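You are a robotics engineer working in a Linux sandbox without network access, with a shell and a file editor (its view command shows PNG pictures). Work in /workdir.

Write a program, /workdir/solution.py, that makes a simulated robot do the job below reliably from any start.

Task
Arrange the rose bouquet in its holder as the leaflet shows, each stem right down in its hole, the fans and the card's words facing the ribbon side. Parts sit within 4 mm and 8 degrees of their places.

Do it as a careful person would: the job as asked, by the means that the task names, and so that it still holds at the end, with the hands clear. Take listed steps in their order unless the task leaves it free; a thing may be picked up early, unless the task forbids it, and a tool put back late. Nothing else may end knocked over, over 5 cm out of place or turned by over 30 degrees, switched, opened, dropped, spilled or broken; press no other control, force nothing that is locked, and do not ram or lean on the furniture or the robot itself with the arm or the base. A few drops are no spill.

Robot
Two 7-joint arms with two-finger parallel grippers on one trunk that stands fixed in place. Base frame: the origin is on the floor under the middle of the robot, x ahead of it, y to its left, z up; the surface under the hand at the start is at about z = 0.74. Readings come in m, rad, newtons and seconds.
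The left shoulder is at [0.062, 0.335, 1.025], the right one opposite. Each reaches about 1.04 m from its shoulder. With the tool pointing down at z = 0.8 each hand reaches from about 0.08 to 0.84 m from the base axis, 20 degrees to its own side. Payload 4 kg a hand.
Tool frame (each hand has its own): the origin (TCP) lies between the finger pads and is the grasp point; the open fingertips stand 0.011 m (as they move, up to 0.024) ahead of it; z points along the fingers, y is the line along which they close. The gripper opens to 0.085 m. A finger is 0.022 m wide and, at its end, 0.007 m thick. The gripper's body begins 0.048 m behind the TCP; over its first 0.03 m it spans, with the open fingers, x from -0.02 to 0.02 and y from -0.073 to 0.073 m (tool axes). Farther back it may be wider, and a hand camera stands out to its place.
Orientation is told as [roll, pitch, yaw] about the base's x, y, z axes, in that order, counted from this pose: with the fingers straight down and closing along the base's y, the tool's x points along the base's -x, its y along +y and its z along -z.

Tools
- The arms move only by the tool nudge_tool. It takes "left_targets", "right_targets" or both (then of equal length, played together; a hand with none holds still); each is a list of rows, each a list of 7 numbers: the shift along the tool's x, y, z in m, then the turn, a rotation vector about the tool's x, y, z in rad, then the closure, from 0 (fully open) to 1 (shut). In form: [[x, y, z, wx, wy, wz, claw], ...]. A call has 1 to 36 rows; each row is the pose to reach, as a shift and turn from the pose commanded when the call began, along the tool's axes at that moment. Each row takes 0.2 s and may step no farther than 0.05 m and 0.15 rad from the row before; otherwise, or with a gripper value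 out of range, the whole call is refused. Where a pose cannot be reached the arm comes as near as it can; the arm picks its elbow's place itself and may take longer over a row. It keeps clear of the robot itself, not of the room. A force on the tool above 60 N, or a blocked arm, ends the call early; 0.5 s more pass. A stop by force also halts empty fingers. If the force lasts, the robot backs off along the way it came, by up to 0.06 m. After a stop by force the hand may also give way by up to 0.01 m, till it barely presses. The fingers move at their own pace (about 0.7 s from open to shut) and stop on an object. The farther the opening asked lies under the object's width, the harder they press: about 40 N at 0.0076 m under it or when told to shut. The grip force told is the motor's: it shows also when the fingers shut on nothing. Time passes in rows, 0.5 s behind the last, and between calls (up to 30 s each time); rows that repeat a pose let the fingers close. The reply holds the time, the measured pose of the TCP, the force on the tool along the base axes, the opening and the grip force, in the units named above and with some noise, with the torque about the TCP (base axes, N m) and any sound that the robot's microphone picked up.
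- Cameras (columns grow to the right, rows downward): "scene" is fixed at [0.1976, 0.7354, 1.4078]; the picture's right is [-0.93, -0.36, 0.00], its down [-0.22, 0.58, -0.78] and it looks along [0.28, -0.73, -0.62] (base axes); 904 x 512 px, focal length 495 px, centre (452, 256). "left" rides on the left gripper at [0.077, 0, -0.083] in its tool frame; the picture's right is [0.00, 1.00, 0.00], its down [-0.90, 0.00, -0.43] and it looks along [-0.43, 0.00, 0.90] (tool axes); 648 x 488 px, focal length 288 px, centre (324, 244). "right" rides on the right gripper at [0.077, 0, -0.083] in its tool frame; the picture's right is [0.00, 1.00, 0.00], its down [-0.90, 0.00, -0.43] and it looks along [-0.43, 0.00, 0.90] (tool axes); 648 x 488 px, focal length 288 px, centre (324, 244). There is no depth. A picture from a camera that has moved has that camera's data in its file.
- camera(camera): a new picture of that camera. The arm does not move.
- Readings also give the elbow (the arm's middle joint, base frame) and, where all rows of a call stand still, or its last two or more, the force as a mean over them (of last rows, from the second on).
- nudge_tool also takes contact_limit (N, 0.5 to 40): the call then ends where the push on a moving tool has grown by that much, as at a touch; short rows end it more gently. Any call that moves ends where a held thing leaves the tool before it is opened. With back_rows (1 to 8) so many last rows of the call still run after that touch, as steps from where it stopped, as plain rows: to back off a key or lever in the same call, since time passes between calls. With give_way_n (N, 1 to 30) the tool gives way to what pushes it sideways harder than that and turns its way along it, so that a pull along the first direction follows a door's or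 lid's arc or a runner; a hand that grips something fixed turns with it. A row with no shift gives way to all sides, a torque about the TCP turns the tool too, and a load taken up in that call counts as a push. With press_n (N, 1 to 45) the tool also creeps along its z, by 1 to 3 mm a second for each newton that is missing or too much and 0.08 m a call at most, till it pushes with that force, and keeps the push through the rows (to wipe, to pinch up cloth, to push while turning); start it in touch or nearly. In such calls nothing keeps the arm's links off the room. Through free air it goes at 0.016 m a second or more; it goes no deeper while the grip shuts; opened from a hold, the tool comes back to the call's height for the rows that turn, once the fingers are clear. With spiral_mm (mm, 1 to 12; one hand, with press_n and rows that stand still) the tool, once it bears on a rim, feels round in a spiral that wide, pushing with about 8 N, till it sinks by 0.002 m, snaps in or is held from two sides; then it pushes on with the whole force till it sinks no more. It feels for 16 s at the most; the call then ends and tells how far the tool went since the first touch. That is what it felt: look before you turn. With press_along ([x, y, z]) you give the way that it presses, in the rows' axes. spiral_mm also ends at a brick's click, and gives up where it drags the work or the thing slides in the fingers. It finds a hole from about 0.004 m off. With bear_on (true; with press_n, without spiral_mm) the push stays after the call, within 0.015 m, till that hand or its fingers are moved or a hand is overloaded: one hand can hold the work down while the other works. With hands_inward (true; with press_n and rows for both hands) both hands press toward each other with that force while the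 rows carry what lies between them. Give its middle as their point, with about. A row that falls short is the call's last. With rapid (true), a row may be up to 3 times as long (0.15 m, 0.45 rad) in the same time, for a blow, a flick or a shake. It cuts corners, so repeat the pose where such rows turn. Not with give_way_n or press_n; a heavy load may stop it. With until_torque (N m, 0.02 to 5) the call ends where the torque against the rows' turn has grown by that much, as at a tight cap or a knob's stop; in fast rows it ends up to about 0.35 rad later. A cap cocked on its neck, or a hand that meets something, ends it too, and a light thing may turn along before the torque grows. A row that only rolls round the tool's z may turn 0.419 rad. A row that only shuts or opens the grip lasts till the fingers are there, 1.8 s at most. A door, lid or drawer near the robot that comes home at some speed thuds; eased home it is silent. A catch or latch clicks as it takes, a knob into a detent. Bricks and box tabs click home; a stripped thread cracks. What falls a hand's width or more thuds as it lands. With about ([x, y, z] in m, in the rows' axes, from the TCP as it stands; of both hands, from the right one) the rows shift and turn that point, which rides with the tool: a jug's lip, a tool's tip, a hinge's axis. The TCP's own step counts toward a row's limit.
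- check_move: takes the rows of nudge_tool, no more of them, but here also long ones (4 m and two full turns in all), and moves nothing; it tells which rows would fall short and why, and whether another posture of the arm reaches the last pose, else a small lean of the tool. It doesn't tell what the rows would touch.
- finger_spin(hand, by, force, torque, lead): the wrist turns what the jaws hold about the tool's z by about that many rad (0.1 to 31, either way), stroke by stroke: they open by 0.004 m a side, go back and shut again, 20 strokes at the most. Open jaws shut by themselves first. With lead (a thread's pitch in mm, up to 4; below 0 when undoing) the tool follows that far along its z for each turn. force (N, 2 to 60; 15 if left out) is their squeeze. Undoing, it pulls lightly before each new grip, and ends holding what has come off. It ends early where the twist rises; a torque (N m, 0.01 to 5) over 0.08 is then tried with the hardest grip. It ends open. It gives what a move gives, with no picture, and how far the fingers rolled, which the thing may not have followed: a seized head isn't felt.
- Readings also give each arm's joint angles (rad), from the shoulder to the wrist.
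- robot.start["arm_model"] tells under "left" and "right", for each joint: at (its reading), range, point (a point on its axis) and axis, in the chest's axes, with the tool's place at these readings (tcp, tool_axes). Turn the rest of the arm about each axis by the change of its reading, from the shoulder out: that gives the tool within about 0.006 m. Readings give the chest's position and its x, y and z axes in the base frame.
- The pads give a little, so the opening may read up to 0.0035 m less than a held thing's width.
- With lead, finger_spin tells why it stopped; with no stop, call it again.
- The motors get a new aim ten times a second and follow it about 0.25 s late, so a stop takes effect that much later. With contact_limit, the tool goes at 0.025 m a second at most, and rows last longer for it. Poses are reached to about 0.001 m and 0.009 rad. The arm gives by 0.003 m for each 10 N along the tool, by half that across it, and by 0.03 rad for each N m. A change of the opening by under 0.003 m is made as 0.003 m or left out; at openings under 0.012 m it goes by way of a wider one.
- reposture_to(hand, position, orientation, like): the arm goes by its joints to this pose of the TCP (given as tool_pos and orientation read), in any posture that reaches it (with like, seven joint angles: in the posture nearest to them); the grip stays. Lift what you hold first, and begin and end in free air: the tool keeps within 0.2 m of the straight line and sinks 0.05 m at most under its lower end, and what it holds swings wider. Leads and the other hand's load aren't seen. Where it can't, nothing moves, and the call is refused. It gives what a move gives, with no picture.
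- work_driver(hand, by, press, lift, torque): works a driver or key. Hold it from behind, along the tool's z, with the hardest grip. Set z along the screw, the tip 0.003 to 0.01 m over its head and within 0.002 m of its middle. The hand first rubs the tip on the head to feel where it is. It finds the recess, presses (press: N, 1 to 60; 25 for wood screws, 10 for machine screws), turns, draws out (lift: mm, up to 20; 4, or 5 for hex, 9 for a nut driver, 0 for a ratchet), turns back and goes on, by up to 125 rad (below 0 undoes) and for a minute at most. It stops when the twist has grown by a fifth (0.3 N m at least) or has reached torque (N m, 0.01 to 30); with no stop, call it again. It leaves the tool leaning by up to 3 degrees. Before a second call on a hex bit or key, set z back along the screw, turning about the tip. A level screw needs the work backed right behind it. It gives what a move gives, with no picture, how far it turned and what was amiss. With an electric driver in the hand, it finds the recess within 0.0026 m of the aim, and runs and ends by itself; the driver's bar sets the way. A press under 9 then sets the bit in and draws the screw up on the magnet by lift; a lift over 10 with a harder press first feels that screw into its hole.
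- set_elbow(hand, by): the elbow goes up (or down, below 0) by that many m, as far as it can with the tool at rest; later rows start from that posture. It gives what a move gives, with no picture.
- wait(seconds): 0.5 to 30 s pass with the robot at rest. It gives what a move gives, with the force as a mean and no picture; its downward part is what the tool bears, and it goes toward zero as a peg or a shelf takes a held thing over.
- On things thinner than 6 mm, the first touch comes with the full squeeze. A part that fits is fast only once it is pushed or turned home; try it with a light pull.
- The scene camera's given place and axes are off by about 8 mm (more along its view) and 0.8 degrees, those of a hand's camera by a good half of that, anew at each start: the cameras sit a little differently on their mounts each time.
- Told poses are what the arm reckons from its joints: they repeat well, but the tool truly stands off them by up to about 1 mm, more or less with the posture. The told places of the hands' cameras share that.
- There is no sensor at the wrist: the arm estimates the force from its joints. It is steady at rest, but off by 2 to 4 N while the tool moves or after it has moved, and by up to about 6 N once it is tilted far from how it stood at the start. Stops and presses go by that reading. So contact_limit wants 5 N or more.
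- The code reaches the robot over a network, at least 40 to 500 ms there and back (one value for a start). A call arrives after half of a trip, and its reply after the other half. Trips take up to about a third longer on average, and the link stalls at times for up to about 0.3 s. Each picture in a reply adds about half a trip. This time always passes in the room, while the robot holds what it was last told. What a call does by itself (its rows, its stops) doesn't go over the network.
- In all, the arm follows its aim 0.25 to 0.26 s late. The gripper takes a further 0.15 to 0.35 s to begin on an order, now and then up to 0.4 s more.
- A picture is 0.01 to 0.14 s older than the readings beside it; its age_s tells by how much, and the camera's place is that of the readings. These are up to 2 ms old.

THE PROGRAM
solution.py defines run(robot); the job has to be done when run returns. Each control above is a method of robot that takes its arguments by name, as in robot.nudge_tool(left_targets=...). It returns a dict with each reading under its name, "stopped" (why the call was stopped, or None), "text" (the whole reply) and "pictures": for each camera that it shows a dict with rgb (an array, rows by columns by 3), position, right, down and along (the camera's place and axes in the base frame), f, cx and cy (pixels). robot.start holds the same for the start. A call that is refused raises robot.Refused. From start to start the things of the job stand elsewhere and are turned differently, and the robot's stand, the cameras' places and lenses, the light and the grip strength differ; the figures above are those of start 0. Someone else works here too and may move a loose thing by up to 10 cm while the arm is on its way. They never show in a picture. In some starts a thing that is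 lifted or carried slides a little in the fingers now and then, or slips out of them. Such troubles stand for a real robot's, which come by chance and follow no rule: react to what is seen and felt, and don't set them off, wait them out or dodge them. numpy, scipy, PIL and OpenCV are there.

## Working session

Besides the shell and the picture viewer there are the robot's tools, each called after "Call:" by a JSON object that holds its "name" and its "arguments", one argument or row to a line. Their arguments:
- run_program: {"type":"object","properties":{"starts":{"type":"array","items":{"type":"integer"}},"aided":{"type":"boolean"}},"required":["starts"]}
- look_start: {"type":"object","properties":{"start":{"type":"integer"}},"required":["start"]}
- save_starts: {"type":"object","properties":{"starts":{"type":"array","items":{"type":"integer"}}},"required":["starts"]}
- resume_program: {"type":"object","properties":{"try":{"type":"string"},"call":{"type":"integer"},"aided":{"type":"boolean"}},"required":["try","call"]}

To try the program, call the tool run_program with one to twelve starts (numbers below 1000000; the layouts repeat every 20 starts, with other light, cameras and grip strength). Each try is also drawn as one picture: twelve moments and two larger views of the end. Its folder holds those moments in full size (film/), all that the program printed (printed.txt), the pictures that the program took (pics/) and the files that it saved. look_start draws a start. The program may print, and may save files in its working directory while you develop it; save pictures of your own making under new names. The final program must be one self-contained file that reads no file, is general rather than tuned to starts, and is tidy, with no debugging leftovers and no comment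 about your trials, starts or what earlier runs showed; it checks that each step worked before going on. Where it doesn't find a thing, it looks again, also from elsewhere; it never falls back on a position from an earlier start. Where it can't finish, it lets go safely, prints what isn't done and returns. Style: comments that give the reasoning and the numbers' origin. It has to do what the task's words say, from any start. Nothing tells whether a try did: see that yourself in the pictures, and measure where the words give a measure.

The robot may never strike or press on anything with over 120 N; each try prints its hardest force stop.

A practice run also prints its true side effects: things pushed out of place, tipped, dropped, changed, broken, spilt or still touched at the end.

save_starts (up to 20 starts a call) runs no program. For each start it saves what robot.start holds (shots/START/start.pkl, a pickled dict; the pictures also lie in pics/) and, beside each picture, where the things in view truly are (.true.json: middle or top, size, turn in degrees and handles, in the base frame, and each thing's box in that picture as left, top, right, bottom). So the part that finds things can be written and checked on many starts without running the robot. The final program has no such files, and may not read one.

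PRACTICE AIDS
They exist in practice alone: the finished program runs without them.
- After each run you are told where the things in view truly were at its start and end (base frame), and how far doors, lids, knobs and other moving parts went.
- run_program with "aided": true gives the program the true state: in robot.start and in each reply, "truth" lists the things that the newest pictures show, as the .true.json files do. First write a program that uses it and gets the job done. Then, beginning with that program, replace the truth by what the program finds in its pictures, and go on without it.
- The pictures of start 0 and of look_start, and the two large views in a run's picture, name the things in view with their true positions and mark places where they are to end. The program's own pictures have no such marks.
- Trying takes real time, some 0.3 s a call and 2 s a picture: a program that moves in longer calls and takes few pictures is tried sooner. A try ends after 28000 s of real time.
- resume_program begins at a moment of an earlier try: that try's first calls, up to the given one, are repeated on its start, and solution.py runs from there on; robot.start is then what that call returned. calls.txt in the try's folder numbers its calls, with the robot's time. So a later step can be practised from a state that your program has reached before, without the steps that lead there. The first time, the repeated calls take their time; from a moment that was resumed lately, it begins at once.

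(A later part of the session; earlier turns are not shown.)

View /workdir/tmp/a.png

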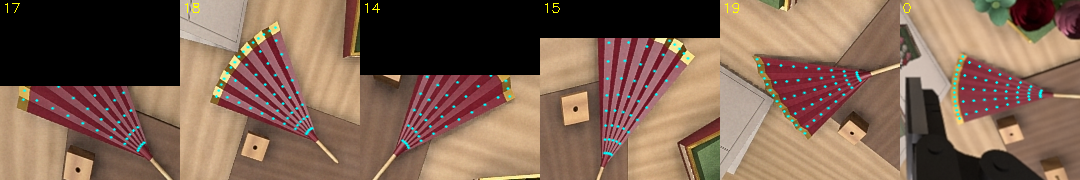

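Call:
{"name": "run_program", "arguments": {
  "starts": [120,122,106,107,108,109],
  "aided": true
}}

```text
start 120: the program ran to its end; ended at 2756 s after 1606 calls; force stops 0; side effects: none; picture: runs/022_start120/film.png
truly, at the start (base frame, m): bouquet holder middle [0.446, 0.008, 0.775], turned 178.0 degrees; low foam strip middle [0.357, 0.318, 0.77], turned 93.0 degrees; medium foam strip middle [0.433, 0.273, 0.78], turned -92.0 degrees; tall foam strip middle [0.507, 0.271, 0.79], turned -92.0 degrees; short rose middle [0.348, -0.2, 0.802], turned -90.0 degrees; short rose middle [0.35, -0.28, 0.802], turned -90.0 degrees; short rose middle [0.35, -0.358, 0.802], turned -90.0 degrees; short rose middle [0.491, -0.09, 0.794], turned -10.0 degrees; short rose middle [0.427, -0.28, 0.802], turned -90.0 degrees; short rose middle [0.438, -0.402, 0.763], turned 116.0 degrees; short rose middle [0.509, -0.15, 0.756], turned -45.0 degrees; short rose middle [0.503, -0.278, 0.802], turned -90.0 degrees; short rose middle [0.545, -0.334, 0.786], turned 94.0 degrees; eucalyptus sprig middle [0.589, -0.175, 0.766], turned 55.0 degrees; eucalyptus sprig middle [0.582, -0.276, 0.827], turned -92.0 degrees; card pick middle [0.576, -0.36, 0.828], turned -90.0 degrees
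truly, at the end (base frame, m): bouquet holder middle [0.446, 0.008, 0.775], turned 178.0 degrees; low foam strip middle [0.448, 0.064, 0.768], turned 178.0 degrees; medium foam strip middle [0.447, 0.015, 0.778], turned -2.0 degrees; tall foam strip middle [0.446, -0.034, 0.788], turned -2.0 degrees; short rose middle [0.501, 0.062, 0.808], turned -65.0 degrees; short rose middle [0.397, 0.066, 0.808], turned -61.0 degrees; short rose middle [0.472, 0.013, 0.828], turned -3.0 degrees; short rose middle [0.42, 0.018, 0.828], turned 39.0 degrees; short rose middle [0.446, 0.065, 0.808], turned -65.0 degrees; short rose middle [0.524, 0.014, 0.828], turned -129.0 degrees; short rose middle [0.493, -0.034, 0.848], turned -27.0 degrees; short rose middle [0.371, 0.019, 0.828], turned -56.0 degrees; short rose middle [0.399, -0.033, 0.848], turned 142.0 degrees; eucalyptus sprig middle [0.534, -0.034, 0.873], turned -110.0 degrees; eucalyptus sprig middle [0.359, -0.028, 0.873], turned -56.0 degrees; card pick middle [0.444, -0.032, 0.874], turned 178.0 degrees
612: the fingers shut to 0 mm on the white rose
1045: the eucalyptus sprig in hole 1 of the back row is not to be seen in its place
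1448: the fan is no longer in the left hand
1579: the left camera can't get a look
1582: the left camera can't get a look
1585: the left camera can't get a look
1588: the left camera can't get a look
1591: the left camera can't get a look
1594: the left camera can't get a look
1597: the left camera can't get a look
1600: the left camera can't get a look
1603: the left camera can't get a look
ABORTED
real 1437 cpu 289 pics 343

start 122: the program ran to its end; ended at 2336 s after 1217 calls; force stops 0; side effects: none; picture: runs/022_start122/film.png
truly, at the start (base frame, m): bouquet holder middle [0.459, -0.029, 0.775], turned 116.0 degrees; low foam strip middle [0.351, 0.248, 0.77], turned -87.0 degrees; medium foam strip middle [0.425, 0.252, 0.78], turned -87.0 degrees; tall foam strip middle [0.499, 0.256, 0.79], turned -87.0 degrees; short rose middle [0.318, -0.223, 0.768], turned -177.0 degrees; short rose middle [0.35, -0.33, 0.802], turned -90.0 degrees; short rose middle [0.35, -0.408, 0.802], turned -90.0 degrees; short rose middle [0.425, -0.206, 0.756], turned -132.0 degrees; short rose middle [0.423, -0.33, 0.802], turned -90.0 degrees; short rose middle [0.423, -0.408, 0.802], turned -90.0 degrees; short rose middle [0.492, -0.163, 0.756], turned -83.0 degrees; short rose middle [0.503, -0.331, 0.802], turned -90.0 degrees; short rose middle [0.531, -0.507, 0.755], turned -82.0 degrees; eucalyptus sprig middle [0.625, -0.207, 0.755], turned -173.0 degrees; eucalyptus sprig middle [0.596, -0.289, 0.779], turned -58.0 degrees; card pick middle [0.576, -0.408, 0.828], turned -90.0 degrees
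truly, at the end (base frame, m): bouquet holder middle [0.459, -0.029, 0.775], turned 116.0 degrees; low foam strip middle [0.509, -0.003, 0.768], turned -64.0 degrees; medium foam strip middle [0.465, -0.025, 0.778], turned -64.0 degrees; tall foam strip middle [0.422, -0.048, 0.788], turned -65.0 degrees; short rose middle [0.486, 0.045, 0.808], turned -7.0 degrees; short rose middle [0.533, -0.051, 0.808], turned -68.0 degrees; short rose middle [0.477, -0.047, 0.828], turned 2.0 degrees; short rose middle [0.455, -0.003, 0.828], turned -141.0 degrees; short rose middle [0.51, -0.004, 0.808], turned -26.0 degrees; short rose middle [0.433, 0.045, 0.828], turned -30.0 degrees; short rose middle [0.444, -0.091, 0.848], turned 65.0 degrees; short rose middle [0.501, -0.096, 0.828], turned -71.0 degrees; short rose middle [0.402, -0.009, 0.848], turned 17.0 degrees; eucalyptus sprig middle [0.384, 0.036, 0.873], turned -12.0 degrees; eucalyptus sprig middle [0.462, -0.126, 0.873], turned -96.0 degrees; card pick middle [0.42, -0.048, 0.874], turned 115.0 degrees
1169: the stem of the fan is not to be seen in the hand
real 1122 cpu 164 pics 253

start 106: the program ran to its end; ended at 2221 s after 1190 calls; force stops 0; side effects: none; picture: runs/022_start106/film.png
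truly, at the start (base frame, m): bouquet holder middle [0.522, -0.076, 0.775], turned -162.0 degrees; low foam strip middle [0.404, 0.219, 0.77], turned -98.0 degrees; medium foam strip middle [0.477, 0.176, 0.78], turned 87.0 degrees; tall foam strip middle [0.551, 0.2, 0.79], turned -98.0 degrees; short rose middle [0.356, -0.302, 0.76], turned -159.0 degrees; short rose middle [0.396, -0.38, 0.802], turned -90.0 degrees; short rose middle [0.369, -0.5, 0.758], turned 50.0 degrees; short rose middle [0.422, -0.301, 0.767], turned 17.0 degrees; short rose middle [0.474, -0.381, 0.802], turned -90.0 degrees; short rose middle [0.492, -0.482, 0.77], turned -2.0 degrees; short rose middle [0.535, -0.258, 0.763], turned -34.0 degrees; short rose middle [0.553, -0.381, 0.802], turned -90.0 degrees; short rose middle [0.552, -0.459, 0.802], turned -90.0 degrees; eucalyptus sprig middle [0.693, -0.284, 0.755], turned -4.0 degrees; eucalyptus sprig middle [0.686, -0.424, 0.755], turned 37.0 degrees; card pick middle [0.626, -0.459, 0.828], turned -90.0 degrees
truly, at the end (base frame, m): bouquet holder middle [0.526, -0.077, 0.775], turned -161.0 degrees; low foam strip middle [0.508, -0.022, 0.768], turned 19.0 degrees; medium foam strip middle [0.524, -0.07, 0.778], turned -161.0 degrees; tall foam strip middle [0.54, -0.114, 0.788], turned -161.0 degrees; short rose middle [0.558, -0.006, 0.808], turned 100.0 degrees; short rose middle [0.458, -0.041, 0.808], turned -42.0 degrees; short rose middle [0.549, -0.06, 0.828], turned -135.0 degrees; short rose middle [0.5, -0.078, 0.828], turned 89.0 degrees; short rose middle [0.508, -0.021, 0.808], turned -53.0 degrees; short rose middle [0.583, -0.101, 0.848], turned -133.0 degrees; short rose middle [0.496, -0.131,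 0.848], turned -127.0 degrees; short rose middle [0.449, -0.097, 0.828], turned 168.0 degrees; short rose middle [0.599, -0.045, 0.828], turned -71.0 degrees; eucalyptus sprig middle [0.693, -0.284, 0.755], turned 9.0 degrees; eucalyptus sprig middle [0.456, -0.145, 0.873], turned 167.0 degrees; card pick middle [0.649, -0.403, 0.828], turned -85.0 degrees
271: the stem of the pink rose is not to be seen in the hand
283: the stem of the pink rose is not to be seen in the hand
349: the stem of the white rose is not to be seen in the hand
362: the stem of the white rose is not to be seen in the hand
470: the stem of the pink rose is not to be seen in the hand
540: the stem of the red rose is not to be seen in the hand
620: the red rose in hole 4 of the middle row did not go down
642: the red rose in hole 4 of the middle row can't be set in as it is held
744: the stem of the white rose is not to be seen in the hand
987: the stem of the red rose is not to be seen in the hand
1038: the fingers met something on their way to the eucalyptus sprig
1127: no part for the eucalyptus sprig in hole 1 of the back row can be gripped
ABORTED
real 1097 cpu 163 pics 277

start 107: the program ran to its end; ended at 4250 s after 2379 calls; force stops 0; side effects: bouquet fan0 is still touched; picture: runs/022_start107/film.png
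truly, at the start (base frame, m): bouquet holder middle [0.456, -0.069, 0.775], turned 164.0 degrees; low foam strip middle [0.318, 0.169, 0.77], turned -86.0 degrees; medium foam strip middle [0.412, 0.196, 0.78], turned -92.0 degrees; tall foam strip middle [0.492, 0.289, 0.79], turned 88.0 degrees; short rose middle [0.457, -0.231, 0.766], turned -8.0 degrees; short rose middle [0.39, -0.297, 0.763], turned -104.0 degrees; short rose middle [0.361, -0.412, 0.802], turned -90.0 degrees; short rose middle [0.436, -0.257, 0.802], turned -90.0 degrees; short rose middle [0.438, -0.332, 0.802], turned -90.0 degrees; short rose middle [0.434, -0.412, 0.802], turned -89.0 degrees; short rose middle [0.509, -0.253, 0.802], turned -93.0 degrees; short rose middle [0.543, -0.275, 0.805], turned -69.0 degrees; short rose middle [0.613, -0.4, 0.773], turned -84.0 degrees; eucalyptus sprig middle [0.581, -0.211, 0.758], turned -11.0 degrees; eucalyptus sprig middle [0.65, -0.329, 0.765], turned -62.0 degrees; card pick middle [0.587, -0.413, 0.828], turned -89.0 degrees
truly, at the end (base frame, m): bouquet holder middle [0.456, -0.069, 0.775], turned 164.0 degrees; low foam strip middle [0.473, -0.014, 0.768], turned -16.0 degrees; medium foam strip middle [0.459, -0.063, 0.778], turned -16.0 degrees; tall foam strip middle [0.446, -0.108, 0.788], turned -16.0 degrees; short rose middle [0.523, -0.03, 0.808], turned 20.0 degrees; short rose middle [0.422, 0.001, 0.808], turned 134.0 degrees; short rose middle [0.472, -0.012, 0.808], turned -34.0 degrees; short rose middle [0.483, -0.068, 0.828], turned -42.0 degrees; short rose middle [0.433, -0.057, 0.828], turned -77.0 degrees; short rose middle [0.535, -0.086, 0.828], turned -16.0 degrees; short rose middle [0.384, -0.04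, 0.828], turned -34.0 degrees; short rose middle [0.404, -0.095, 0.848], turned -177.0 degrees; short rose middle [0.489, -0.119, 0.848], turned 39.0 degrees; eucalyptus sprig middle [0.534, -0.136, 0.873], turned 58.0 degrees; eucalyptus sprig middle [0.362, -0.082, 0.873], turned 16.0 degrees; card pick middle [0.447, -0.111, 0.874], turned 164.0 degrees
290: no clear way for the right arm
505: the stem of the pink rose is not to be seen in the hand
724: no clear way for the right arm
742: the white rose is no longer where it was seen
787: no clear way for the right arm
803: no clear way for the right arm
876: no clear way for the right arm
877: no clear way for the right arm
1115: the fingers shut to 37 mm on the eucalyptus sprig
1224: the fingers shut to 0 mm on the eucalyptus sprig
1254: the fingers shut to 0 mm on the eucalyptus sprig
2025: no part for the eucalyptus sprig in hole 1 of the back row is to be seen
ABORTED
real 2093 cpu 464 pics 498

start 108: the program ran to its end; ended at 3100 s after 2048 calls; force stops 0; side effects: none; picture: runs/022_start108/film.png
truly, at the start (base frame, m): bouquet holder middle [0.46, 0.063, 0.775], turned 10.0 degrees; low foam strip middle [0.343, 0.341, 0.77], turned -89.0 degrees; medium foam strip middle [0.417, 0.341, 0.78], turned -89.0 degrees; tall foam strip middle [0.491, 0.342, 0.79], turned -89.0 degrees; short rose middle [0.306, -0.166, 0.755], turned 21.0 degrees; short rose middle [0.353, -0.277, 0.802], turned -84.0 degrees; short rose middle [0.361, -0.354, 0.802], turned -84.0 degrees; short rose middle [0.369, -0.063, 0.756], turned 86.0 degrees; short rose middle [0.43, -0.269, 0.802], turned -84.0 degrees; short rose middle [0.438, -0.347, 0.802], turned -84.0 degrees; short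 rose middle [0.501, -0.185, 0.802], turned -84.0 degrees; short rose middle [0.51, -0.259, 0.802], turned -81.0 degrees; short rose middle [0.531, -0.27, 0.805], turned -59.0 degrees; eucalyptus sprig middle [0.58, -0.175, 0.827], turned -84.0 degrees; eucalyptus sprig middle [0.587, -0.253, 0.827], turned -84.0 degrees; card pick middle [0.59, -0.332, 0.828], turned -84.0 degrees
truly, at the end (base frame, m): bouquet holder middle [0.46, 0.063, 0.775], turned 10.0 degrees; low foam strip middle [0.469, 0.006, 0.768], turned -170.0 degrees; medium foam strip middle [0.46, 0.054, 0.778], turned -170.0 degrees; tall foam strip middle [0.453, 0.103, 0.788], turned 10.0 degrees; short rose middle [0.419, -0.003, 0.808], turned 125.0 degrees; short rose middle [0.522, 0.014, 0.808], turned -50.0 degrees; short rose middle [0.468, 0.007, 0.808], turned -38.0 degrees; short rose middle [0.434, 0.05, 0.828], turned -31.0 degrees; short rose middle [0.487, 0.059, 0.828], turned -47.0 degrees; short rose middle [0.498, 0.109, 0.848], turned 9.0 degrees; short rose middle [0.385, 0.042, 0.828], turned -23.0 degrees; short rose middle [0.537, 0.066, 0.828], turned -171.0 degrees; short rose middle [0.41, 0.094, 0.848], turned 63.0 degrees; eucalyptus sprig middle [0.541, 0.12, 0.873], turned 7.0 degrees; eucalyptus sprig middle [0.362, 0.085, 0.873], turned -44.0 degrees; card pick middle [0.455, 0.106, 0.874], turned 9.0 degrees
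374: no clear way for the right arm
394: the fingers met something on their way to the pink rose
469: the fingers met something on their way to the red rose
1051: the eucalyptus sprig in hole 5 of the back row is not to be seen in its place
1248: no part for the eucalyptus sprig in hole 5 of the back row is to be seen
1449: no part for the eucalyptus sprig in hole 5 of the back row is to be seen
1591: the eucalyptus sprig in hole 5 of the back row is not to be seen in its place
1967: the fan in socket 1 is not to be seen in its place
real 1627 cpu 293 pics 496

start 109: the program ran to its end; ended at 12008 s after 6736 calls; force stops 0; side effects: none; picture: runs/022_start109/film.png
truly, at the start (base frame, m): bouquet holder middle [0.486, 0.152, 0.775], turned 3.0 degrees; low foam strip middle [0.311, 0.43, 0.768], turned 101.0 degrees; medium foam strip middle [0.428, 0.397, 0.78], turned -89.0 degrees; tall foam strip middle [0.502, 0.399, 0.79], turned -89.0 degrees; short rose middle [0.353, -0.061, 0.766], turned 84.0 degrees; short rose middle [0.385, -0.141, 0.765], turned 164.0 degrees; short rose middle [0.366, -0.323, 0.756], turned -88.0 degrees; short rose middle [0.425, -0.1, 0.802], turned -91.0 degrees; short rose middle [0.428, -0.179, 0.802], turned -93.0 degrees; short rose middle [0.452, -0.241, 0.768], turned 159.0 degrees; short rose middle [0.536, -0.042, 0.756], turned -57.0 degrees; short rose middle [0.503, -0.178, 0.802], turned -90.0 degrees; short rose middle [0.53, -0.275, 0.77], turned 161.0 degrees; eucalyptus sprig middle [0.626, -0.056, 0.755], turned -177.0 degrees; eucalyptus sprig middle [0.582, -0.179, 0.827], turned -90.0 degrees; card pick middle [0.581, -0.26, 0.828], turned -90.0 degrees
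truly, at the end (base frame, m): bouquet holder middle [0.489, 0.155, 0.775], turned 2.0 degrees; low foam strip middle [0.49, 0.099, 0.768], turned 2.0 degrees; medium foam strip middle [0.487, 0.147, 0.778], turned -178.0 degrees; tall foam strip middle [0.486, 0.196, 0.788], turned -178.0 degrees; short rose middle [0.437, 0.098, 0.808], turned -153.0 degrees; short rose middle [0.541, 0.102, 0.808], turned 29.0 degrees; short rose middle [0.463, 0.147, 0.828], turned 42.0 degrees; short rose middle [0.515, 0.149, 0.828], turned -17.0 degrees; short rose middle [0.491, 0.1, 0.808], turned -64.0 degrees; short rose middle [0.439, 0.194, 0.848], turned 38.0 degrees; short rose middle [0.567, 0.15, 0.828], turned -168.0 degrees; short rose middle [0.408, 0.146, 0.828], turned -35.0 degrees; short rose middle [0.533, 0.196, 0.848], turned -151.0 degrees; eucalyptus sprig middle [0.517, -0.511, 0.755], turned -179.0 degrees; eucalyptus sprig middle [0.395, 0.191, 0.873], turned -50.0 degrees; pleated fan middle [0.564, 0.454, 0.845], turned -89.0 degrees
234: the tall strip did not go down
1211: the eucalyptus sprig is no longer in the right hand
1991: no part for the eucalyptus sprig in hole 5 of the back row is to be seen
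2090: no part for the eucalyptus sprig in hole 5 of the back row is to be seen
2181: no part for the eucalyptus sprig in hole 5 of the back row is to be seen
2989: the eucalyptus sprig is no longer in the right hand
3642: the eucalyptus sprig in hole 5 of the back row is not to be seen in its place
3971: the eucalyptus sprig is no longer in the right hand
4063: the eucalyptus sprig is no longer in the right hand
4586: the eucalyptus sprig is no longer in the right hand
4916: the eucalyptus sprig is no longer in the right hand
6123: the eucalyptus sprig is no longer in the right hand
ABORTED
real 5254 cpu 927 pics 1301
```

```bash
cd /workdir; wc -l src/*.py; ls runs | tail -20
```

```text
   150 src/a_base.py
   107 src/b_view.py
   285 src/c_arm.py
   329 src/d_things.py
   538 src/e_survey.py
   233 src/f_scene.py
   113 src/g_cell.py
   284 src/h_plan.py
   141 src/i_hands.py
   189 src/j_job.py
  2369 total
019_start41
019_start44
020_start51
020_start53
020_start54
020_start62
020_start64
020_start71
021_start100
021_start101
021_start102
021_start103
021_start104
021_start105
022_start106
022_start107
022_start108
022_start109
022_start120
022_start122
```

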